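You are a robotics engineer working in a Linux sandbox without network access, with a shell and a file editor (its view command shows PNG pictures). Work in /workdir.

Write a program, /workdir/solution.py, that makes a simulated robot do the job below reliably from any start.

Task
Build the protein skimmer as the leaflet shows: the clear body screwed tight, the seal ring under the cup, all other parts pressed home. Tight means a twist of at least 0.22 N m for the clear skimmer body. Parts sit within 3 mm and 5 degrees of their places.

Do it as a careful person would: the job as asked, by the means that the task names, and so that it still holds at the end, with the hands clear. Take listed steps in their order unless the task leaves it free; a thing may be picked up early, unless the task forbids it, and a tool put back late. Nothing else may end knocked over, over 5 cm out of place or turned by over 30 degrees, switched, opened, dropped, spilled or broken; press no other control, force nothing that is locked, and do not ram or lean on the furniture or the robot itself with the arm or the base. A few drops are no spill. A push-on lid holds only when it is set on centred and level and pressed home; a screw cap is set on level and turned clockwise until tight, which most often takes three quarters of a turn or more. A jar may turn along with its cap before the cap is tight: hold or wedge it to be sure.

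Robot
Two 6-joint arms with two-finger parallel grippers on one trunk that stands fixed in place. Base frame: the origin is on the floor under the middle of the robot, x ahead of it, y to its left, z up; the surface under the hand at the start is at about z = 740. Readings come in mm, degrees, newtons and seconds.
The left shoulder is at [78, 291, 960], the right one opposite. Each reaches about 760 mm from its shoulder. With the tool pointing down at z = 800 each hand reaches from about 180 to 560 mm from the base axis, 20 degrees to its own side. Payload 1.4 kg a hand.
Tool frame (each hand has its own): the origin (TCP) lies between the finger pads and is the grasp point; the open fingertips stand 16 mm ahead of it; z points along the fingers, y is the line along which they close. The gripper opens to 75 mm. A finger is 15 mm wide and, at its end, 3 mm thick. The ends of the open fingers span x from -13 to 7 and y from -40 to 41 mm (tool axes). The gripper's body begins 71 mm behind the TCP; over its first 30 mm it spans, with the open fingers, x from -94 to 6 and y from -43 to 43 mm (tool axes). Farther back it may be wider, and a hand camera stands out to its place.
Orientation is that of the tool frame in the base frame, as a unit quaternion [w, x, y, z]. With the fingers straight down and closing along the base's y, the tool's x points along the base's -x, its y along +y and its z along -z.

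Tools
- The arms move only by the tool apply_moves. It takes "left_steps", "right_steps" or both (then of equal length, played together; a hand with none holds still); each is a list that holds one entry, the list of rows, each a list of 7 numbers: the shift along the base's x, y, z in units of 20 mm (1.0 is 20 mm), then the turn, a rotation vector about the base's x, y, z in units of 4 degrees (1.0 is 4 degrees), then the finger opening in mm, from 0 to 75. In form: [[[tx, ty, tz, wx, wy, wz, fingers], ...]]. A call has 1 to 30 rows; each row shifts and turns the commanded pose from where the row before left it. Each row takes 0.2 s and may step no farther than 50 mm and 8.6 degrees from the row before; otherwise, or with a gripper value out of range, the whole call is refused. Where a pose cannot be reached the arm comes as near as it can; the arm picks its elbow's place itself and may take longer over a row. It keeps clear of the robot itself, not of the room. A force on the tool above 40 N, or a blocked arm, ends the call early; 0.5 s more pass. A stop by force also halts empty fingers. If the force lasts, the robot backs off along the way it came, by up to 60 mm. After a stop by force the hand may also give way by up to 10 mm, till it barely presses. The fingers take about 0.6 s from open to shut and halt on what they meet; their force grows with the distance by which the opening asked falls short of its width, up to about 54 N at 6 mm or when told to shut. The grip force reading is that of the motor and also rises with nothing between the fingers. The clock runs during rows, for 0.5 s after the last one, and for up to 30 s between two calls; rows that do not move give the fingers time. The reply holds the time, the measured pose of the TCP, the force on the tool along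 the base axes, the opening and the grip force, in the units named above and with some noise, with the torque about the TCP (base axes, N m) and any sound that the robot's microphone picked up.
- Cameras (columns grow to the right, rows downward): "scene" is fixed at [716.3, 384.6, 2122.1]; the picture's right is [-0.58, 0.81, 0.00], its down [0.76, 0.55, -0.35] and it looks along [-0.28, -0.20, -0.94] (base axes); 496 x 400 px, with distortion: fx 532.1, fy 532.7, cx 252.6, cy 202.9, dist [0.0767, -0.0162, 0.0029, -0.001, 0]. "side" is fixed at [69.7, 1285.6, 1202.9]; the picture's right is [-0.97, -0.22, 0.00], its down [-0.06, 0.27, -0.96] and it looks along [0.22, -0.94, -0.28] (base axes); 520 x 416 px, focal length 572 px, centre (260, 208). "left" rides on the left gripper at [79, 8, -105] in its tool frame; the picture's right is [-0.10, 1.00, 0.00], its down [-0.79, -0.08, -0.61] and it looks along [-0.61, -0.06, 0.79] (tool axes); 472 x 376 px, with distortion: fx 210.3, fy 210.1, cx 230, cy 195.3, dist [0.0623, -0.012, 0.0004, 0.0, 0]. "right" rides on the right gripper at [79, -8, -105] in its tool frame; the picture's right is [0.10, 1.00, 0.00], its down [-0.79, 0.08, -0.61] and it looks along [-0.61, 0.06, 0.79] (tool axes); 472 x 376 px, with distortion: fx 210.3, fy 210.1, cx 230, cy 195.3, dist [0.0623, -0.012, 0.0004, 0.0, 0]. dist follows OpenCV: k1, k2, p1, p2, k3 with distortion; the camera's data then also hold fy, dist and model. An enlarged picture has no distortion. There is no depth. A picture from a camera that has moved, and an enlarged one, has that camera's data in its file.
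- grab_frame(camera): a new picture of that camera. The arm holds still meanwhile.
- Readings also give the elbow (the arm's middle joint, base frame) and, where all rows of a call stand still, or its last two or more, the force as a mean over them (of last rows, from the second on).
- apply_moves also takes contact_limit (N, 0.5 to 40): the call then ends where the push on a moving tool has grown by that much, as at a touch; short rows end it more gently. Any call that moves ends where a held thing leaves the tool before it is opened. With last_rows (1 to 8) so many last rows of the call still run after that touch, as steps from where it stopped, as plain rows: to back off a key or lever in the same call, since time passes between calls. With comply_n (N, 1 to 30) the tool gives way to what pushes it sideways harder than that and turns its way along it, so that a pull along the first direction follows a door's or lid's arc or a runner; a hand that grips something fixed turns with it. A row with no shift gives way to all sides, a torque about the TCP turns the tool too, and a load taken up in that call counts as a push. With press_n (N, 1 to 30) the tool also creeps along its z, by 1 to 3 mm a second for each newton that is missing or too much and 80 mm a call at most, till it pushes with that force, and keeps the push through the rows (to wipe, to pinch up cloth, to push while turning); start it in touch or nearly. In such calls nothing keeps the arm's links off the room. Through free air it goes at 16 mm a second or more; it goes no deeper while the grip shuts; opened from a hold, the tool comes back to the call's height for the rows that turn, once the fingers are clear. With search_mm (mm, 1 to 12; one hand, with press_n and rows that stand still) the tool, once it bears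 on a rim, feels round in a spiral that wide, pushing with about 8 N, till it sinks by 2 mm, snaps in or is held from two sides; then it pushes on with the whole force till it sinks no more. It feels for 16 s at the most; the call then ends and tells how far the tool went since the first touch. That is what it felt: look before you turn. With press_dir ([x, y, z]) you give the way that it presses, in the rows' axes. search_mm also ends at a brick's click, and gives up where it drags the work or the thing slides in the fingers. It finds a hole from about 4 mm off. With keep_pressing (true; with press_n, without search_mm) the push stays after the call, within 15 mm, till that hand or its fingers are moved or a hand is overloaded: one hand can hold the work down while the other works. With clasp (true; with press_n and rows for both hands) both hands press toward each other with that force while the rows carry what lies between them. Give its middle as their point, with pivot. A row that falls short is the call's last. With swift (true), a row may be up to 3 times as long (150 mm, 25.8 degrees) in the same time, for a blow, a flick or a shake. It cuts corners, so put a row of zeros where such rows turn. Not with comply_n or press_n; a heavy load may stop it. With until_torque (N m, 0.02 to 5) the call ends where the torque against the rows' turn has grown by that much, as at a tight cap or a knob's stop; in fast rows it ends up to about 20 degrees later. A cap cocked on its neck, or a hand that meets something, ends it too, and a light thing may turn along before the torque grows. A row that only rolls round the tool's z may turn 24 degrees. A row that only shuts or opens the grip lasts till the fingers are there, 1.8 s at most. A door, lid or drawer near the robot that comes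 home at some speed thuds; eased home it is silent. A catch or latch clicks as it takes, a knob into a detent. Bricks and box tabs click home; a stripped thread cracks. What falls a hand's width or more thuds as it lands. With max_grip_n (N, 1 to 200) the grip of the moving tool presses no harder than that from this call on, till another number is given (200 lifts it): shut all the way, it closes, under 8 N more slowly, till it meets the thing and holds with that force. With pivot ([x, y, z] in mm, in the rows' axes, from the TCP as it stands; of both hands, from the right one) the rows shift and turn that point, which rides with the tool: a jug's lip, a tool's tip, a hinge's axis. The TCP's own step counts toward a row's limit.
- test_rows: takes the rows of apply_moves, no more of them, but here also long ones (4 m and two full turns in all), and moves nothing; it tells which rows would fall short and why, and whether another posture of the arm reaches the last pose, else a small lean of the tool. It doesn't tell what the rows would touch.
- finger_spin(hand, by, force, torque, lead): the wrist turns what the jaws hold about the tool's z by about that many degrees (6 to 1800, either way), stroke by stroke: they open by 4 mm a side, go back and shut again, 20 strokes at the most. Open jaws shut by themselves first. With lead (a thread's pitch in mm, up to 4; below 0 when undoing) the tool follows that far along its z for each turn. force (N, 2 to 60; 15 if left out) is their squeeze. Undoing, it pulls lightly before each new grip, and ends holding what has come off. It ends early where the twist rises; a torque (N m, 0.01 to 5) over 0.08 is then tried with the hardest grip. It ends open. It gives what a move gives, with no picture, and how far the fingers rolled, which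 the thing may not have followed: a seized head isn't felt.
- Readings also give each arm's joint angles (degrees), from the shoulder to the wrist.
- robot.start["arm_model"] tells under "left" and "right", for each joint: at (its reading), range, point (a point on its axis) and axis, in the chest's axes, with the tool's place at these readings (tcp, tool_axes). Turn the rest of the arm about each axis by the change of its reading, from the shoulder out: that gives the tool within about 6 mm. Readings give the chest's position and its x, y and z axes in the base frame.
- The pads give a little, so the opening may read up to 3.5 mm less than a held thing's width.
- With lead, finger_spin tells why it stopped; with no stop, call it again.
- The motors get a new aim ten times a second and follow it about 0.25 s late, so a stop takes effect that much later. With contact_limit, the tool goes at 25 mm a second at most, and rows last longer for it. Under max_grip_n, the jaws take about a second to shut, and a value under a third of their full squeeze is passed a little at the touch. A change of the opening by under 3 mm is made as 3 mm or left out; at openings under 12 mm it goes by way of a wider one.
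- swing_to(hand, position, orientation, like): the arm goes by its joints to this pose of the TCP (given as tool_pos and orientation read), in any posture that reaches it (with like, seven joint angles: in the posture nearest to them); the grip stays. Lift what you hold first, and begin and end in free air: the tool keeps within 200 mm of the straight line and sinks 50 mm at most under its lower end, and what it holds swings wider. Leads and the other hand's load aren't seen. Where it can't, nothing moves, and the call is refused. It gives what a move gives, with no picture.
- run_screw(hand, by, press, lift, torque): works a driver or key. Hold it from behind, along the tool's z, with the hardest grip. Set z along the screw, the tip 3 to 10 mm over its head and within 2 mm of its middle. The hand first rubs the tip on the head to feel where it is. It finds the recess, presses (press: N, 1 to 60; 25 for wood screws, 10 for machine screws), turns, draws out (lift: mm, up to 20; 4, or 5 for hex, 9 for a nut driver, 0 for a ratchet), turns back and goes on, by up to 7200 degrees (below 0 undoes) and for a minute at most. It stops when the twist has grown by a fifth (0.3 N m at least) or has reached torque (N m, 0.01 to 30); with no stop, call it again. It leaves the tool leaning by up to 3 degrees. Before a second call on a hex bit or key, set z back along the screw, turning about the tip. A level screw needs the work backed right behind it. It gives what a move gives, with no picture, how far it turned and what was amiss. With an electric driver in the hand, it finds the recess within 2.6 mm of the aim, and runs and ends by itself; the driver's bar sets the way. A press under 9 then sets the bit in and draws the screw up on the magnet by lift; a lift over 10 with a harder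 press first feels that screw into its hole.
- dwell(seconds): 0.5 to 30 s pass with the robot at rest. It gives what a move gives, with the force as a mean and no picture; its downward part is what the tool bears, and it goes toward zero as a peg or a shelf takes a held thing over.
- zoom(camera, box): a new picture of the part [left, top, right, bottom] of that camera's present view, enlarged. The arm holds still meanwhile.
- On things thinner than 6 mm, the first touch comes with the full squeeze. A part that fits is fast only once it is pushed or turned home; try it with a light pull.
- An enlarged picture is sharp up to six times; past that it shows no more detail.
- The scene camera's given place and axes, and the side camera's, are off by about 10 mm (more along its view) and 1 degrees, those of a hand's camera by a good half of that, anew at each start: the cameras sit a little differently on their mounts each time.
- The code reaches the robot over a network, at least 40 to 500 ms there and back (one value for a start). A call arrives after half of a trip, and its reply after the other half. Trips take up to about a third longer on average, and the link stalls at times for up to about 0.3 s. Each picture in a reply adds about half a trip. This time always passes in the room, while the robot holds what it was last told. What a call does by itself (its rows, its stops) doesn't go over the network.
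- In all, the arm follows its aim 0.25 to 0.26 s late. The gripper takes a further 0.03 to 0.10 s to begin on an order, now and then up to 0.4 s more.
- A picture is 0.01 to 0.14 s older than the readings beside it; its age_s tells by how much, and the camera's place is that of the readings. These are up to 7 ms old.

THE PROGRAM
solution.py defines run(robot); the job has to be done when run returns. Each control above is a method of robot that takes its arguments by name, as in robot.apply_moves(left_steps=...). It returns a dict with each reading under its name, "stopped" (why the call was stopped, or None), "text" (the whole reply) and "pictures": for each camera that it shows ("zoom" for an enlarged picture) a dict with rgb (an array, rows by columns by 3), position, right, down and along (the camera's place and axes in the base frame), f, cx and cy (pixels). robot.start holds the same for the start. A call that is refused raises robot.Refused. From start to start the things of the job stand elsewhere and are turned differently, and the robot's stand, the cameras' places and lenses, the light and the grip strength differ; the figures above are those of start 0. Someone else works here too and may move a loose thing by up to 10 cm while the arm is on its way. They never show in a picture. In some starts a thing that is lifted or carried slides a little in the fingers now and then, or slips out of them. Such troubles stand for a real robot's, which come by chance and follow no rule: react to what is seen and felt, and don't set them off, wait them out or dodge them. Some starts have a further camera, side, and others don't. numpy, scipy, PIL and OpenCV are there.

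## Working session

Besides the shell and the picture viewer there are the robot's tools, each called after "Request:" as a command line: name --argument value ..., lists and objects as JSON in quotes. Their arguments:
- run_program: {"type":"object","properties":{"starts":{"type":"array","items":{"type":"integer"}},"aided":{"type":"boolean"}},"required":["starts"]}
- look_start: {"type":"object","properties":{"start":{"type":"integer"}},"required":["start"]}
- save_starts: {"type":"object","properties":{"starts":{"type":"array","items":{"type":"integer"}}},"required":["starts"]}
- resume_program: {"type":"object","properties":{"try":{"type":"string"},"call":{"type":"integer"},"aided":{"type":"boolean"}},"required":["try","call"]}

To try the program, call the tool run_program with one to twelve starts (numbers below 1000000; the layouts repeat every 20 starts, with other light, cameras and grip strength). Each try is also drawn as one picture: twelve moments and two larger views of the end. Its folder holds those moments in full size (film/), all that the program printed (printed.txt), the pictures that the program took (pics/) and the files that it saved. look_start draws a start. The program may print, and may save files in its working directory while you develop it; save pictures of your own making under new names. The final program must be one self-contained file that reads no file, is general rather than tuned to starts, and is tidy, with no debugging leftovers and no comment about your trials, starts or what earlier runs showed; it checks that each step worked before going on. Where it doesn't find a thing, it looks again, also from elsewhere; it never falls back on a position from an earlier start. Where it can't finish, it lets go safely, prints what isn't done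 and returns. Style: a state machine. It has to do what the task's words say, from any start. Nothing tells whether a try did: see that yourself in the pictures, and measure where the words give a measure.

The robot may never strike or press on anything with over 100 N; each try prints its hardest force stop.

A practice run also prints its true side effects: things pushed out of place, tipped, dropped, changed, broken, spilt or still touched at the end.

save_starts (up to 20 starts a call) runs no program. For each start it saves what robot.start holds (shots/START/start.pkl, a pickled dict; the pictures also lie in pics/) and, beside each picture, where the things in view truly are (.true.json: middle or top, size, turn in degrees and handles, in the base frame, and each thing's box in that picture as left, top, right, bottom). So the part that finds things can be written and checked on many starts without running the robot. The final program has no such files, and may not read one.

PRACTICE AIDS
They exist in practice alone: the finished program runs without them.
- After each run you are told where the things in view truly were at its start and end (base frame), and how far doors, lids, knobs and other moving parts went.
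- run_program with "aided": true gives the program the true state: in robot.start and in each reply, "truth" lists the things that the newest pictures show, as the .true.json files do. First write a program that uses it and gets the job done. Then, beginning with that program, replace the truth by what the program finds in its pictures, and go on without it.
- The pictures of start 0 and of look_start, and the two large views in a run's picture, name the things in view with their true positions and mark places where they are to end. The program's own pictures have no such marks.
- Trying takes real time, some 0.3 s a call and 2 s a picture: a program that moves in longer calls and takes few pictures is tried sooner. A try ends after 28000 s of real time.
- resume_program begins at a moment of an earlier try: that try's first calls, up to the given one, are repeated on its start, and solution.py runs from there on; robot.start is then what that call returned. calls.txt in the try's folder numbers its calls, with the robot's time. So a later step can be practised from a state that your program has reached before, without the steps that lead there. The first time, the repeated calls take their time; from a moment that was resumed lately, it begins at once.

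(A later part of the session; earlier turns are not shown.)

```bash
cd /workdir && ls runs/054_start125 && cat runs/054_start125/printed.txt && ls runs/054_start125/pics | tail -60 && tail -60 runs/054_start125/calls.txt | cut -c1-200
```

```text
calls.txt
film
film.png
pics
printed.txt
solution.py
grasp: the base has slipped out of the fingers
line_up: the cup has slipped out of the fingers
reach: the cup is not where it was
reach: the cup is not where it was
reach: the cup is not where it was
reach: the cup is not where it was
reach: the cup is not where it was
reach: the cup is not where it was
reach: the cup is not where it was
reach: the cup is not where it was
reach: the cup is not where it was
Not fitted: cup, lid, pipe, knob, tube, muffler
602_zoom.json
602_zoom.png
603_zoom.json
603_zoom.png
604_zoom.json
604_zoom.png
605_zoom.json
605_zoom.png
606_zoom.json
606_zoom.png
607_zoom.json
607_zoom.png
608_zoom.json
608_zoom.png
609_zoom.json
609_zoom.png
610_zoom.json
610_zoom.png
611_zoom.json
611_zoom.png
612_zoom.json
612_zoom.png
613_zoom.json
613_zoom.png
614_zoom.json
614_zoom.png
615_zoom.json
615_zoom.png
616_zoom.json
616_zoom.png
617_zoom.json
617_zoom.png
618_scene.json
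618_scene.png
619_zoom.json
619_zoom.png
621_left.json
621_left.png
622_zoom.json
622_zoom.png
623_zoom.json
623_zoom.png
627_zoom.json
627_zoom.png
628_zoom.json
628_zoom.png
629_zoom.json
629_zoom.png
630_zoom.json
630_zoom.png
631_zoom.json
631_zoom.png
632_zoom.json
632_zoom.png
633_zoom.json
633_zoom.png
634_zoom.json
634_zoom.png
635_zoom.json
635_zoom.png
533 651.5 s zoom
534 654.8 s apply_moves
535 654.9 s grab_frame
536 655.4 s zoom
537 655.6 s zoom
538 656.8 s apply_moves
539 658.2 s apply_moves
540 661.0 s apply_moves
541 661.1 s zoom
542 661.3 s zoom
543 661.5 s zoom
544 661.7 s zoom
545 661.9 s zoom
546 662.1 s zoom
547 662.2 s zoom
548 662.4 s zoom
549 662.7 s zoom
550 665.8 s apply_moves
551 665.9 s grab_frame
552 666.4 s zoom
553 666.7 s zoom
554 667.9 s apply_moves
555 669.3 s apply_moves
556 672.3 s apply_moves
557 672.4 s zoom
558 672.6 s zoom
559 672.8 s zoom
560 673.0 s zoom
561 673.2 s zoom
562 673.4 s zoom
563 673.5 s zoom
564 673.7 s zoom
565 674.0 s zoom
566 674.1 s zoom
567 674.3 s zoom
568 674.4 s zoom
569 674.5 s zoom
570 674.7 s zoom
571 674.8 s zoom
572 675.0 s zoom
573 675.1 s zoom
574 675.2 s grab_frame
575 676.0 s zoom
576 679.4 s apply_moves
577 679.5 s grab_frame
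578 680.0 s zoom
579 680.2 s zoom
580 681.4 s apply_moves
581 682.9 s apply_moves
582 685.9 s apply_moves
583 686.0 s zoom
584 686.1 s zoom
585 686.4 s zoom
586 686.5 s zoom
587 686.7 s zoom
588 686.9 s zoom
589 687.0 s zoom
590 687.2 s zoom
591 687.6 s zoom
592 688.8 s apply_moves
```

```bash
cd /workdir && wc -l src/*.py && cat src/h_eyes.py
```

```text
   209 src/a_geom.py
   202 src/b_solids.py
   109 src/c_shapes.py
   229 src/d_vision.py
   186 src/e_search.py
   213 src/f_belief.py
   205 src/g_arm.py
   176 src/h_eyes.py
   414 src/i_plan.py
   607 src/j_job.py
   150 src/z_dev.py
  2700 total
# ------------------------------------------------------------------ looking

SEEN, MISSING, HIDDEN = "seen", "missing", "hidden"
CONVINCING = 0.6  # the share of its outline that a thing must show to count as found
FINEST = 0.2  # mm to a pixel; the shapes are not known any better


class Camera(Frame):
    def __init__(self, robot, belief, name, arm=None):
        self.robot, self.name, self.arm = robot, name, arm
        self.whole = View(robot.start["pictures"][name])
        self.bend = (robot.start["pictures"][name].get("dist", [0.0]))[0]
        T = arm.T @ inv(reported_pose(robot.start, name)) @ self.whole.T if arm else self.whole.T
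        super().__init__(belief, T, arm and arm.linkage)
        self.loosen((4, 4, 8) if arm else (10, 10, 18), (0.6 if arm else 1.0) * DEG, T[:3, :3])

    def lens(self, T=None):
        """The whole view, for reckoning, from where the camera is or would be."""
        self.whole.T = self.T if T is None else T
        return self.whole

    def picture(self, pixels=None, least=1 / 6):
        """The whole picture, or the enlarged part of it that holds some pixels."""
        if pixels is None:
            return self.robot.grab_frame(camera=self.name)["pictures"][self.name]
        whole = self.whole
        out = (pixels - whole.centre) / whole.f
        pixels = whole.centre + whole.f * out * (1 + self.bend * np.minimum((out ** 2).sum(1, keepdims=True), 2))
        low, high = pixels.min(0).clip(0, whole.size), pixels.max(0).clip(0, whole.size)
        size = whole.size * np.clip(((high - low) / whole.size).max(), least, 1)
        corner = ((low + high - size) / 2).clip(0, whole.size - size)
        return self.robot.zoom(camera=self.name, box=np.r_[corner, corner + size].round().astype(int).tolist())[
            "pictures"]["zoom"]

    def view(self, points=None, margin=0.0):
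        """A new view: the whole one, or one of some points with a margin in mm around them."""
        if points is None:
            view = View(self.picture(), self.whole.table)
        else:
            around = self.T[:3, :2] @ np.array([(1, 1, -1, -1), (1, -1, 1, -1)]) * margin
            pixels = self.lens().project(points[:, None] + around.T).reshape(-1, 2)
            least = max(1 / 6, FINEST * self.whole.f / norm(points.mean(0) - self.T[:3, 3]))
            view = View(self.picture(pixels, least), self.whole.table)
        view.T = self.T
        return view


class Eyes:
    """Fits the things that are expected to the pictures, and hands the results to the filter."""

    def __init__(self, robot, belief, parts, arms):
        self.belief, self.parts, self.arms = belief, parts, arms
        self.demand = CONVINCING
        self.cameras = {name: Camera(robot, belief, name, arms.get(name)) for name in robot.start["pictures"]}

    def scenery(self, eye, without=()):
        """All that may hide something from an eye."""
        things = [part for part in self.parts.values() if part.known] + [TRUNK]
        for arm in self.arms.values():
            centres, radii = arm.balls(arm.q, laden=False)
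            outer = (radii > 12.6) & (norm(centres - eye) > radii + 45)
            things += [arm.fingers, Thing([Balls(centres[outer], radii[outer])], np.eye(4))]
        return [thing for thing in things if thing not in without]

    def sight(self, view, camera, part, group=None, least=0.0):
        """Looks for a part where it should be in a view; or for a group of parts that shares its error."""
        view.T = camera.T
        others = self.scenery(view.origin, group or [part])
        thing = Thing(part.shape, part.T) if group is None else merged(group)
        outline = Outline(view, thing, [thing] + others)
        if len(outline) < 14:
            return HIDDEN
        pivot = outline.points().mean(0)
        H, S = part.doubt(camera, pivot)
        pixel = norm(pivot - view.origin) / view.f
        across = 0.12 + 0.25 * pixel + (3.0 if group else 0.0)
        along = across + 0.004 * norm(pivot - view.origin)
        noise = spreads((across, across, along), 0.3 * DEG, turn_onto(EZ, unit(pivot - view.origin)))
        S = S + noise @ noise.T
        best = None
        for fit in attempts(view, thing, others, outline, np.linalg.cholesky(S), pivot):
            if best is None or fit.support - fit.surprise / 200 > best.support - best.surprise / 200:
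                best = fit
            if best.support > 0.7 and best.surprise < 20:
                break
        vague = np.trace(S[:3, :3]) > 8.0 ** 2  # the wider the search, the better a chance likeness
        if best.support < max(least, 0.42 if vague else 0.33) or best.surprise > 40:
            return MISSING if len(outline) > 30 else HIDDEN
        self.belief.learn(H, S, best.twist, best.covariance)
        return SEEN

    def look(self, name, parts, points=None, margin=15.0):
        """Takes a picture of some points, or else of some parts, and looks for the parts in it in turn."""
        camera = self.cameras[name]
        if points is None:
            points = np.vstack([at(part.T, part.corners()) for part in parts])
        view = camera.view(points, margin)
        return {part.name: self.sight(view, camera, part) for part in parts}

    def examine(self, name, part, credit=0.0):
        """Like a look at one part, but harder to satisfy, unless other signs speak for it."""
        camera = self.cameras[name]
        return self.sight(camera.view(at(part.T, part.corners()), 15.0), camera, part, least=self.demand - credit)

    def glance(self, name, lost=False):
        """Looks for everything in a whole picture; first for all of it together if the camera's pose is `lost`."""
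        camera = self.cameras[name]
        view = camera.view()
        parts = [part for part in self.parts.values() if part.known and part.name != "leaflet"]
        loose = [part for part in parts if not part.parent]
        if lost and not (loose and self.sight(view, camera, loose[0], loose) == SEEN):
            return {}
        parts.sort(key=lambda part: norm(part.middle - view.origin) / np.ptp(part.corners(), axis=0).max())
        return {part.name: self.sight(view, camera, part) for part in parts}

    def likeliest(self, names, part, poses):
        """Which of some poses of a part suits some cameras' pictures best."""
        merits = np.zeros(len(poses))
        for name in names:
            view = self.cameras[name].view(at(np.array(poses), part.corners()).reshape(-1, 3), 8.0)
            others = self.scenery(view.origin, [part])
            for k, T in enumerate(poses):
                thing = Thing(part.shape, T)
                outline = Outline(view, thing, [thing] + others)
                if len(outline) > 14:
                    fits = attempts(view, thing, others, outline, spreads(1.5, 4 * DEG), T[:3, 3])
                    merits[k] += max(fit.support - fit.surprise / 100 for fit in fits)
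        return poses[merits.argmax()]

    def overview(self, name):
        """A view of the whole work area by a fixed camera, stitched from enlarged pictures."""
        camera = self.cameras[name]
        lens = camera.lens()
        area = np.stack(np.meshgrid(np.arange(150.0, 900, 40), np.arange(-740.0, 750, 40), [TABLE]), -1).reshape(-1, 3)
        pixels = lens.project(area)
        pixels = pixels[lens.shows(pixels)]
        across = math.ceil(norm(lens.origin - vec(450, 0, TABLE)) / lens.f / 1.2)
        size = lens.size / across
        tiles = [camera.picture(np.array([cell * size - 4, (cell + 1) * size + 4]))
                 for cell in np.unique(pixels // size, axis=0)]
        view = View(stitched(camera.picture(), tiles))
        view.T = camera.T
        return view

    def finds_on(self, name, part, parent, place):
        """Whether a camera sees a part at a place on another."""
        if parent.known:
            part.put(parent.T @ pose(place), parent)
            part.loosen((2, 2, 1), 2 * DEG)
            part.found = True
            if self.examine(name, part) == SEEN:
                return True
            part.forget()
        return False

    def finds_on_table(self, name, part, search):
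        """Searches a camera's view for a part that rests on the table, and makes sure by a closer look."""
        camera = self.cameras[name]
        search.view.T = camera.T
        for score, T in search.find(part.name, self.scenery(camera.T[:3, 3]), part.odds())[:3]:
            part.stand(T, 60, 20 * DEG)
            part.pin(part.T, part.middle, (2, 2, 25), 2 * DEG, camera.T[:3, :3], camera)
            if self.examine(name, part, score - 0.3) == SEEN:
                return True
            part.forget()
        return False


def merged(things):
    """Several things as one."""
    shape = []
    for thing in things:
        for solid in map(copy.copy, thing.shape):
            solid.place = thing.T @ solid.place
            shape.append(solid)
    return Thing(shape, np.eye(4))
```

```bash
cd /workdir && sed -n 1,330p src/j_job.py
```

```text
# ------------------------------------------------------------------ the job

SEARCH_ORDER = ("leaflet", "base", "holder", "ring", "tube", "body", "muffler", "plate", "lid", "knob", "cup", "pipe")
LOOKOUTS = ((290, 250, -15, 0), (350, 130, -85, 10), (340, 330, 35, 5), (330, 200, -20, 25))  # x, y, facing, lean
FAR_LOOKOUTS = ((420, 440, 15, 10), (440, 200, -15, 15), (280, 480, 60, 5), (250, 60, -70, 0))
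PUSHES = (5, 11, 17, 24, 30, 34)  # N
SCREW_STEP, PITCH = 3 * DEG, 3.0
SCREW_PUSH, HOLD_DOWN = 10.0, 28.0  # N at first and at most; the push keeps the base from turning along
SNUG, FIRM, TIGHT = 0.17, 0.33, 0.42  # N m as read, which includes up to 0.08 of friction in the wrist
JAMMED = 19  # degrees of slant from which a ring that hangs on the neck can't be pushed over the rim
MOST_TRIES, MOST_STROKES = 20, 20  # for one step of the leaflet


class Assembly:
    """The state machine. Each state is a method that returns the next one; Trouble leads to `recover`.

    survey > calibrate > explore > choose > reach > close_in > grasp
    grasp > set_down > choose                              to shift or turn a part, or to pass it to the other arm
    grasp > line_up > press <> feel > release > inspect    most parts
    grasp > line_up > set_on > screw <> regrip > release   the body
    grasp > line_up > release > find_ring > inspect        the ring, which needs no pressing
    choose > free_ring > reach > close_in > tamp | unhook  if the ring hangs on the neck's rim
    inspect > choose > finish
    recover > get_clear > survey                           and after too many tries: give_up > finish
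    """

    def __init__(self, robot):
        self.robot = robot
        belief = Belief()
        self.parts = {name: Part(belief, name) for name in SHAPES}
        self.arms = {side: Arm(robot, belief, side) for side in SHOULDER}
        self.eyes = Eyes(robot, belief, self.parts, self.arms)
        self.planner = Planner(self.parts, self.arms)
        self.todo = list(SEATS)
        self.tally = collections.Counter()  # of tries, troubles, pushes and strokes in the present step
        self.calibrated = self.sited = False
        self.part, self.arm, self.helper, self.move = self.parts["base"], self.arms["left"], None, None

    def run(self):
        state = self.survey
        while state != self.finish:
            try:
                state = state()
            except Exception as trouble:  # whatever it is, the hands must end up safe
                print(f"{state.__name__}: {trouble}")
                self.tally.update(("tries", "troubles"))
                state = self.recover
            if self.tally["tries"] > MOST_TRIES:
                state = self.give_up()
        self.finish()

    def begin(self, move):
        """Takes up a move, and gives its first state."""
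        self.move, self.part, self.arm, self.helper = move, self.parts[move.name], self.arms[move.side], None
        return self.reach

    # ---- moving

    def go(self, arm, T):
        arm.travel(self.planner.route(arm, arm.linkage.solve(T)))

    def park(self, arm):
        x, lean = (340, 0) if arm.held else (150, 22)  # a load stays over the table
        goal = joints(arm.side, tool_pose((x, 520 * arm.sign, 1020), -15 * DEG * arm.sign, lean * DEG))
        if np.abs(arm.q - goal).max() > 5 * DEG:
            arm.travel(self.planner.route(arm, goal))

    def go_to_lookout(self, arm, x, y, facing, lean):
        self.go(arm, tool_pose((x, y * arm.sign, 1000), facing * DEG * arm.sign, lean * DEG))

    def post_helper(self, tool, rise):
        """The other hand takes up a place from which it sees the joint from the side."""
        helper, seat = self.planner.other(self.arm), SEATS[self.part.name]
        mouth = self.seat(seat.mouth)
        marks = at(mouth, heading(np.arange(8) * 45 * DEG) * (seat.radius + 6) + 2 * EZ)
        postures = self.arm.linkage.solve(np.array([tool, shifted(tool, rise * EZ), backed(tool, BACK_OFF)]))
        helper.opening, self.helper = 75.0, None
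        for q in self.planner.lookout(helper, mouth[:3, 3], marks, postures):
            with contextlib.suppress(Trouble):
                helper.travel(self.planner.route(helper, q))
                self.eyes.glance(helper.side)
                self.helper = helper
                return
        self.park(helper)

    def draw_back(self):
        """Draws the hand back along its fingers, as far as the joints allow."""
        tools = np.array([backed(self.arm.T, far) for far in np.linspace(BACK_OFF, LEAST_BACK_OFF, 4)])
        fine = joint_room(self.arm.linkage.solve(tools[:-1])) > 2 * DEG
        self.arm.glide(tools[np.r_[fine, True].argmax()], step=6.0)

    def bear(self, start, end):
        """Changes the push on the part, along the axis of its seat, from one force to another."""
        goal = self.on_axis()
        forces = np.linspace(start, end, 2 + int(abs(end - start) / 3))[1:]
        self.arm.trace([self.tool_for(goal)] * len(forces), -forces[:, None] * goal[:3, 2], goal[:3, 3])

    # ---- the part and its seat

    def seat(self, height=None):
        """The pose of the part on the axis of its seat: at home, or at a height."""
        seat = SEATS[self.part.name]
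        return self.parts[seat.onto].T @ pose((seat.x, 0, seat.home if height is None else height))

    def misfit(self):
        """How far the part is beside the axis of its seat, how far above home, and how far tilted in degrees."""
        local = inv(self.seat()) @ self.part.T
        return vec(norm(local[:2, 3]), local[2, 3], angle_between(local[:3, 2], EZ) / DEG)

    def past_mouth(self):
        seat = SEATS[self.part.name]
        return self.misfit()[1] < seat.mouth - seat.home - 2.5

    def entered(self):
        """Whether a part that is to be pressed or screwed has gone in at the mouth of its seat."""
        fast = self.part.name not in ("base", "ring")
        return fast and self.past_mouth() and (np.abs(self.misfit()) < (5, 16, 10)).all()

    def aligned(self, goal):
        """The part's pose at a goal; a round part keeps its spin."""
        part = self.part
        return pose(goal[:3, 3], turn_onto(part.axis, goal[:3, 2]) @ part.T[:3, :3]) if part.name in ROUND else goal

    def tool_for(self, goal):
        return self.aligned(goal) @ inv(self.part.local)

    def on_axis(self):
        """The pose on the axis of the seat that is nearest to the part."""
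        return self.aligned(self.seat(SEATS[self.part.name].home + self.misfit()[1]))

    # ---- looking

    def watch(self, camera, part):
        """Makes sure that a thing is where it is thought to be, or has only been nudged."""
        if part.slant > 45:
            part.jostle(0.7, DEG)
        if self.eyes.look(camera, [part])[part.name] == MISSING:
            if self.loose(part):
                part.jostle(5, 4 * DEG)
            if self.eyes.look(camera, [part])[part.name] == MISSING:
                raise Trouble(f"the {part.name} is not where it was")

    def look_about(self):
        """The working hand takes its bearings, and the scene camera checks on loose things that it misses."""
        for name, result in self.eyes.glance(self.arm.side).items():
            if result == MISSING and not self.parts[name].parent and not self.tally["troubles"]:
                self.watch("scene", self.parts[name])

    def loose(self, part):
        return part is not self.arm.held and (part.name in self.todo or part.name not in SEATS)

    def missing(self):
        return [self.parts[name] for name in SEARCH_ORDER if not self.parts[name].known]

    def seek(self, camera, view):
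        """Looks for the missing things: in the holder, on their seats and all over the table."""
        search = Search(view)
        for part in self.missing():
            places = [("holder", IN_HOLDER[part.name])] if part.name in IN_HOLDER else []
            if part is self.part and part.name in self.todo:
                seat = SEATS[part.name]
                places.append((seat.onto, (seat.x, 0, seat.home + 2)))
            if part.known or any(self.eyes.finds_on(camera, part, self.parts[on], place) for on, place in places):
                continue
            if self.loose(part):
                self.eyes.finds_on_table(camera, part, search)
        return search

    def allow_slide(self, shift, turn):
        """The held part may have slid between the pads."""
        T = self.arm.T
        droop, roll = (turn if free else 0.2 * DEG for free in (self.move.grasp.out, self.part.name not in ROUND))
        self.part.loosen((shift, 0.1, shift), (droop, turn, roll), T[:3, :3], at(T, PINCH))

    def check_load(self):
        """Finds out how the part lies in the fingers."""
        for shift, turn in ((1, 2 * DEG), (3, 9 * DEG)):
            self.allow_slide(shift, turn)
            if self.eyes.look(self.arm.side, [self.arm.fingers, self.part])[self.part.name] != MISSING:
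                return

    def measure(self, closely):
        """Looks at the part and its seat with both hands' cameras, and tells whether any sees the part."""
        seat = SEATS[self.part.name]
        onto = self.parts[seat.onto]
        rim = heading(np.arange(8) * 45 * DEG) * seat.radius
        points = np.vstack([at(self.seat(seat.mouth - 8), rim), at(self.part.T, rim + 8 * EZ), at(self.part.T, rim)])
        if not closely:
            points = np.vstack([at(thing.T, thing.corners()) for thing in (onto, self.part)])
        things = [self.parts["base"]] * (seat.onto != "base") + [onto, self.part]
        seen = [self.eyes.look(arm.side, things, points, 8.0) for arm in (self.arm, self.helper) if arm]
        results = {view[onto.name] for view in seen}
        if MISSING in results and SEEN not in results and not any(view["base"] == SEEN for view in seen):
            raise Trouble(f"the {onto.name} is not where it was")
        return any(view[self.part.name] == SEEN for view in seen)

    # ---- gripping

    def take_hold(self):
        """Shuts the fingers on the part, which centres it between them."""
        arm, part, grasp = self.arm, self.part, self.move.grasp
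        arm.grip(0)
        if not 0.8 * grasp.width - 1.5 < arm.width < grasp.width + 2.5:
            raise Trouble(f"the fingers have missed the {part.name}")
        arm.held, arm.held_width = part, arm.width
        part.hand_over(arm.linkage)
        part.loosen((1, 3, 0.5), 2 * DEG, arm.T[:3, :3], at(arm.T, PINCH))
        jaws = arm.T[:3, 1]
        across = unit(jaws - part.axis * (jaws @ part.axis))
        pinched = at(part.T, EX * grasp.x + EZ * at(inv(part.local), PINCH + EZ * grasp.shallow)[2])
        pinched += across * math.copysign(grasp.out, jaws @ (arm.T[:3, 3] - pinched))
        centred = part.T if part.name == "ring" else turned(part.T, turn_onto(across, jaws), pinched)
        part.pin(shifted(centred, jaws * (jaws @ (arm.T[:3, 3] - pinched))), pinched, (50, 0.4, 50),
                 (0.7 * DEG, 1, 0.7 * DEG), arm.T[:3, :3], arm.linkage)

    def let_go(self, parent):
        """Opens the fingers. A body that is left on its thread is known to be in line with the base."""
        arm, part = self.arm, self.part
        arm.held = None
        part.hand_over(parent)
        arm.grip(self.move.grasp.opening)
        if parent and part.name == "body":
            part.loosen(3, 2 * DEG)
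            part.pin(self.on_axis(), part.origin, (0.2, 0.2, 9), (0.2 * DEG, 0.2 * DEG, 9), other=parent)

    # ---- states: finding things

    def survey(self):
        """With the arms out of the way: makes sure of the known things, and searches for the others."""
        for arm in self.arms.values():
            self.park(arm)
        for name in SEARCH_ORDER:
            part = self.parts[name]
            if part.known and self.loose(part):
                part.jostle(3, 3 * DEG)
                if self.eyes.examine("scene", part) == MISSING:
                    part.forget()
        if self.missing():
            self.planner.near_edge = self.seek("scene", self.eyes.overview("scene")).near_edge()
        return self.explore if self.calibrated else self.calibrate

    def calibrate(self):
        """Each hand looks at its fingers, and at the table from a few postures."""
        for arm in self.arms.values():
            tips = at(arm.T, [(x, y, z) for x, z in ((7, 16), (-40, -25)) for y in (-45, 45)])
            for _ in range(2):
                self.eyes.look(arm.side, [arm.fingers], tips)
            lost = True
            for lookout in LOOKOUTS:
                self.go_to_lookout(arm, *lookout)
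                lost = not self.eyes.glance(arm.side, lost) and lost
            if lost:
                raise Trouble(f"the {arm.side} hand's camera finds nothing")
            self.park(arm)
        self.calibrated = True
        return self.explore

    def explore(self):
        """Searches from elsewhere for what the scene camera has not found: from the side, and by the hands."""
        def complete():
            return all(self.parts[name].known for name in ["base", *self.todo])

        if not complete() and "side" in self.eyes.cameras and self.eyes.glance("side", lost=True):
            self.seek("side", self.eyes.overview("side"))
        for arm in self.arms.values():
            for lookout in LOOKOUTS + FAR_LOOKOUTS:
                if not complete():
                    self.go_to_lookout(arm, *lookout)
                    self.eyes.glance(arm.side)
                    self.seek(arm.side, self.eyes.cameras[arm.side].view())
            self.park(arm)
        return self.choose

    # ---- states: taking a part

    def choose(self):
        """Decides what to move next, with which arm, and where to."""
        if not self.todo:
            return self.finish
        self.tally["tries"] += 1
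        for name in ("base", self.todo[0]):
            if not self.parts[name].known:
                self.eyes.demand -= 0.1
                raise Trouble(f"the {name} is nowhere to be seen")
        movable = "body" in self.todo and self.parts[self.todo[0]].parent is not self.parts["base"]
        stays = not movable or self.sited and self.planner.workable(self.todo)
        move = None if stays else self.planner.siting_move(self.todo)
        self.sited = move is None
        if self.arm.held:
            return self.line_up if self.sited and self.move.goal is None else self.put_by
        if self.todo[0] == "ring" and self.parts["ring"].parent is self.parts["body"]:
            return self.free_ring
        return self.begin(move or self.planner.next_move(self.todo[0]))

    def free_ring(self):
        """A ring that hangs on the neck's rim is pushed down; if it is too steep for that, it is set on anew."""
        ring = self.parts["ring"]
        limit = (JAMMED, JAMMED, 10, 90)[self.tally["hangs"] % 4]  # if one way fails, the other gets its turn
        self.tally["hangs"] += 1
        if ring.slant > limit:
            return self.begin(self.planner.by_crest())
        return self.begin(self.planner.astride(heading(azimuth(ring.axis))))

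    def reach(self):
        """Brings the open fingers around the part, looking at it on the way."""
        arm, part, hold = self.arm, self.part, self.move.hold
        self.park(self.planner.other(arm))
        arm.opening = self.move.grasp.opening
        high = shifted(backed(part.T @ hold, BACK_OFF), LIFT * EZ)
        if joint_room(arm.linkage.solve(high)) > 3 * DEG:
            self.go(arm, high)
            self.look_about()
            self.watch(arm.side, part)
        self.go(arm, backed(part.T @ hold, BACK_OFF))
        self.watch(arm.side, part)
        goal = backed(part.T @ hold, 26)
        arm.settle(goal, at(goal, PINCH), goal[:3, 2], (2, 3), tries=2)
        self.watch(arm.side, part)
        arm.glide(backed(part.T @ hold, 4), step=3.0)
        return self.close_in

    def close_in(self):
        """Puts the pads right where they are to pinch."""
        arm, part = self.arm, self.part
        for _ in range(3):
            goal = part.T @ self.move.hold
            arm.settle(goal, at(goal, PINCH), goal[:3, 2], (1.3, 1.2))
            self.watch(arm.side, part)
            if (arm.miss(part.T @ self.move.hold, at(goal, PINCH), goal[:3, 2]) < (2.0, 1.8)).all():
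                break
```

```bash
cd /workdir && sed -n 330,610p src/j_job.py
```

```text
                break
        if self.move.grasp.dip:
            arm.glide(shifted(part.T @ self.move.hold, -self.move.grasp.dip * EZ), step=1.0)
        return {COLLAR: self.tamp, CREST: self.unhook}.get(self.move.grasp, self.grasp)

    def grasp(self):
        """Takes the part and lifts it, unless it is in its seat already."""
        entered = self.entered()
        self.take_hold()
        self.arm.heard = ""
        if entered:
            return self.screw if self.part.name == "body" else self.press
        self.arm.glide(shifted(self.arm.T, LIFT * EZ), step=5.0)
        self.check_load()
        return self.line_up if self.move.goal is None else self.set_down

    def put_by(self):
        """Finds a place for a part that can't go where it was meant to."""
        self.move = self.planner.lay_by(self.arm, self.move)
        return self.set_down

    def set_down(self):
        """Stands or lays the part on the table."""
        arm, part, goal = self.arm, self.part, self.move.goal
        cost, tool = self.planner.placing(arm, self.move.grasp, goal)
        if cost == np.inf:
            return self.put_by
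        self.go(arm, shifted(tool, (LIFT - 5) * EZ))
        self.check_load()
        self.look_about()
        tool = shifted(self.tool_for(goal), arm.overhang * EZ)
        arm.settle(shifted(tool, 10 * EZ), at(goal, middle(part.name)), -EZ, (2, 2))
        arm.glide(shifted(tool, -2 * EZ), step=2.0)
        if arm.weight:
            arm.trace([arm.T] * 2, -arm.weight * EZ, part.middle)
        self.let_go(None)
        self.draw_back()
        if part.name == "base":
            self.sited = not self.move.stopgap
        part.rest = part.nearest_rest()
        part.loosen(2, 3 * DEG, pivot=part.middle)
        part.pin(part.rest_pose(), part.middle, (50, 50, 0.2), (0.2 * DEG, 0.2 * DEG, 1))
        if part.slant > 45:
            part.jostle(8, 6 * DEG)
            self.eyes.look("scene", [part])
        self.watch(arm.side, part)
        return self.choose

    # ---- states: fitting it

    def line_up(self):
        """Brings the part just over its seat, guided by both hands' cameras."""
        arm, part, seat = self.arm, self.part, SEATS[self.part.name]
        rise = seat.clear - seat.home + HOVER
        cost, tool = self.planner.placing(arm, self.move.grasp, self.seat(seat.home + seat.drop), rise, fitting=True)
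        if cost == np.inf:
            return self.put_by
        self.go(arm, shifted(tool, rise * EZ))
        self.check_load()
        self.watch(arm.side, self.parts["base"])
        self.post_helper(tool, rise)
        self.allow_slide(1, 2 * DEG)
        self.measure(False)
        if seat.clear > seat.mouth:
            self.hover(seat.clear + 4, 2.0)
        if part.name == "ring":  # it falls down the neck by itself
            self.hover(seat.mouth + arm.overhang + 2.5, 0.4)
            return self.release
        self.hover(seat.mouth + 4, 0.8)
        return self.set_on if part.name == "body" else self.press

    def hover(self, height, tolerance):
        """Holds the part on the axis of its seat at a height. Each round is content with a little less."""
        arm = self.arm
        for slack in np.linspace(1, 1.6, 8):
            goal = self.seat(height)
            arm.settle(self.tool_for(goal), goal[:3, 3], -goal[:3, 2], (slack * tolerance, 2.5))
            self.allow_slide(0.3, 0.5 * DEG)
            if not self.measure(True):
                self.check_load()
            goal = self.seat(height)
            if arm.miss(self.tool_for(goal), goal[:3, 3], goal[:3, 2])[0] < 1.25 * slack * tolerance:
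                return

    def press(self):
        """Pushes the part home, harder and harder till it snaps in."""
        arm, force = self.arm, 0
        arm.glide(self.tool_for(self.seat()), step=1.5)
        for more in PUSHES:
            if "snap" in arm.heard:
                break
            if force == PUSHES[0] and not self.past_mouth():
                return self.feel
            self.bear(force, more)
            force = more
        self.bear(force, 0)
        self.tally["pushes"] += 1
        if "snap" not in arm.heard and self.tally["pushes"] < 2:
            raise Trouble(f"the {self.part.name} has not snapped in")
        return self.release

    def feel(self):
        """The part bears on the rim of its seat, so it feels round for the way in."""
        arm = self.arm
        self.tally["tries"] += 1
        self.bear(0, 0)
        arm.send([joints(arm.side, arm.command)] * 3, press_n=8, search_mm=5, press_dir=[0.0, 0.0, -1.0])
        sunk = self.past_mouth()
        arm.pin_command()
        if not sunk:
            raise Trouble(f"the {self.part.name} does not go in")
        self.allow_slide(2, 3 * DEG)
        self.part.pin(self.on_axis(), self.part.origin, (0.3, 0.3, 9), 1, other=self.parts["base"])
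        return self.release if "snap" in arm.heard else self.press

    def tamp(self):
        """The fingers centre the ring by closing on the collar below it, and then push it down from the rim."""
        arm, tool = self.arm, self.part.T @ self.move.hold
        self.part = self.parts["ring"]
        arm.grip(COLLAR.width - 2)
        arm.grip(60)
        over = shifted(tool, 36 * EZ)
        arm.glide(over, step=4.0)
        arm.settle(over, at(over, PINCH), -EZ, (1, 2))
        for opening in (41, 44):
            arm.grip(opening)
            arm.glide(shifted(tool, 17 * EZ), step=1.5)
            arm.glide(over, step=4.0)
        return self.release

    def unhook(self):
        """Feels for the height at which the fingertips pinch the ring, but not the neck's wall below it."""
        arm, rise = self.arm, 0.0
        for _ in range(5):
            goal = shifted(self.part.T @ self.move.hold, rise * EZ)
            arm.settle(goal, at(goal, PINCH), -EZ, (1.5, 0.5), tries=6)
            arm.grip(0)
            excess = arm.width - CREST.width
            if abs(excess) < 1.3:
                return self.grasp
            arm.grip(CREST.opening)
            rise = max(rise + math.copysign(0.6, excess), -0.4)
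        raise Trouble("the fingers get no hold on the ring")

    def set_on(self):
        """Lowers the body on to its thread."""
        self.arm.glide(self.tool_for(self.seat(SEATS["body"].home + 4)), step=1.5)
        self.measure(True)
        if not self.entered():
            raise Trouble("the body does not go on to its thread")
        self.park(self.planner.other(self.arm))
        self.helper = None
        return self.screw

    def screw(self):
        """One clockwise stroke. Toward the end of the thread it goes step by step, reading the twist after each."""
        arm, seat, push = self.arm, self.on_axis(), SCREW_PUSH
        self.tally["strokes"] += 1
        if self.tally["strokes"] % MOST_STROKES == 0:
            raise Trouble("the body does not get tight")
        tools = self.planner.sweep(arm, self.tool_for(seat), seat, -SCREW_STEP)[1:]
        free = (min(self.misfit()[1], 4.5) - 1.8) / PITCH * 2 * math.pi / SCREW_STEP
        self.bear(0, push)
        while len(tools):
            count = int(np.clip(free, 1, 15))
            arm.trace(tools[:count], -push * seat[:3, 2], seat[:3, 3])
            tools, free, twist = tools[count:], free - count, arm.torque @ seat[:3, 2]
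            self.tally["firm"] += twist > FIRM
            if twist > TIGHT or self.tally["firm"] > 3:
                self.bear(push, 0)
                return self.release
            if twist > SNUG:
                free, push = 0, min(push + 5, HOLD_DOWN)
        self.bear(push, 0)
        return self.regrip

    def regrip(self):
        """The open fingers go back round the body for the next stroke."""
        arm, part, base = self.arm, self.part, self.parts["base"]

        def straight_over():
            spun = azimuth((inv(part.T) @ arm.T)[:3, 0]) + math.pi
            return part.T @ GRASPS["body"][0].hold(spun)

        self.let_go(base)
        base.jostle(1.5, 3 * DEG)
        arm.trace(self.planner.sweep(arm, shifted(straight_over(), 3 * EZ), part.T, 7 * DEG))
        self.measure(False)
        goal = straight_over()
        arm.settle(goal, at(goal, PINCH), goal[:3, 2], (1.2, 1.5))
        self.take_hold()
        return self.screw

    def release(self):
        """Lets go of the part in its seat."""
        name = self.part.name
        self.let_go(self.parts[SEATS[name].onto])
        self.draw_back()
        self.parts["base"].jostle(*((2, 6 * DEG) if name == "body" else (1, 0.7 * DEG)))
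        return self.find_ring if name == "ring" else self.inspect

    def find_ring(self):
        """Both hands look whether the ring has dropped to its collar or hangs on the neck's rim."""
        ring, body = self.part, self.parts["body"]
        self.watch(self.arm.side, body)
        if not self.helper:
            self.post_helper(self.arm.T, 0.0)
        cameras = [arm.side for arm in (self.arm, self.helper) if arm]
        radius = GRASPS["ring"][0].out
        hanging = [self.seat(SEATS["ring"].mouth - radius * math.sin(slant)) @ spin(2, turn * DEG) @ spin(1, slant)
                   for turn in range(0, 360, 30) for slant in (14 * DEG, 25 * DEG)]
        ring.put(self.eyes.likeliest(cameras, ring, [self.seat(), *hanging]), body)
        ring.loosen(1.5, 4 * DEG)
        if SEEN not in [self.eyes.examine(camera, ring) for camera in cameras]:
            raise Trouble("the ring is not on the neck")
        return self.inspect

    def inspect(self):
        """Checks that the part sits at home; only then its step is done."""
        part, onto = self.part, self.parts[SEATS[self.part.name].onto]
        part.loosen((1, 1, 3), 2 * DEG)
        seen = [self.measure(closely) for closely in (False, True)]
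        if not any(seen) or (np.abs(self.misfit()) > ((4, 4, 6) if "snap" in self.arm.heard else (3, 2.5, 5))).any():
            if part.name == "ring" and any(seen):
                return self.choose
            raise Trouble(f"the {part.name} does not sit as it should")
        part.pin(self.aligned(self.seat()), part.origin, 0.3, (0.3 * DEG, 0.3 * DEG, 9), other=onto)
        self.todo.remove(part.name)
        self.tally.clear()
        self.planner.mishaps.clear()
        self.eyes.demand = CONVINCING
        return self.choose

    # ---- states: trouble and the end

    def recover(self):
        """After any trouble. A part that has snapped in all the same only has to be let go."""
        self.helper = None
        self.planner.mishaps.append(self.arm.T)
        for arm in self.arms.values():
            arm.pin_command()
        if self.arm.held and self.entered() and "snap" in self.arm.heard:
            return self.release
        return self.get_clear

    def get_clear(self):
        """Takes the working hand away. It leaves a part that is in its seat, and keeps one that is not."""
        arm = self.arm
        if arm.held and self.entered():
            self.let_go(self.parts[SEATS[self.part.name].onto])
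            self.part.loosen(1, 2 * DEG)
        elif self.move and not arm.held:
            arm.grip(max(arm.opening, self.move.grasp.opening))
        way_out = self.planner.way_out(arm)
        if way_out is not None:
            arm.glide(way_out, step=6.0)
        return self.survey

    def give_up(self):
        """Gets the working hand clear, and sets down what it holds."""
        for state in (self.recover, self.get_clear):
                state()
        for _ in range(3):
                if self.arm.held:
                    self.put_by()()
        return self.finish

    def finish(self):
        for arm in self.arms.values():
                self.park(arm)
        print("Not fitted: " + ", ".join(self.todo) if self.todo else "The skimmer is built.")


def run(robot):
    Assembly(robot).run()
```

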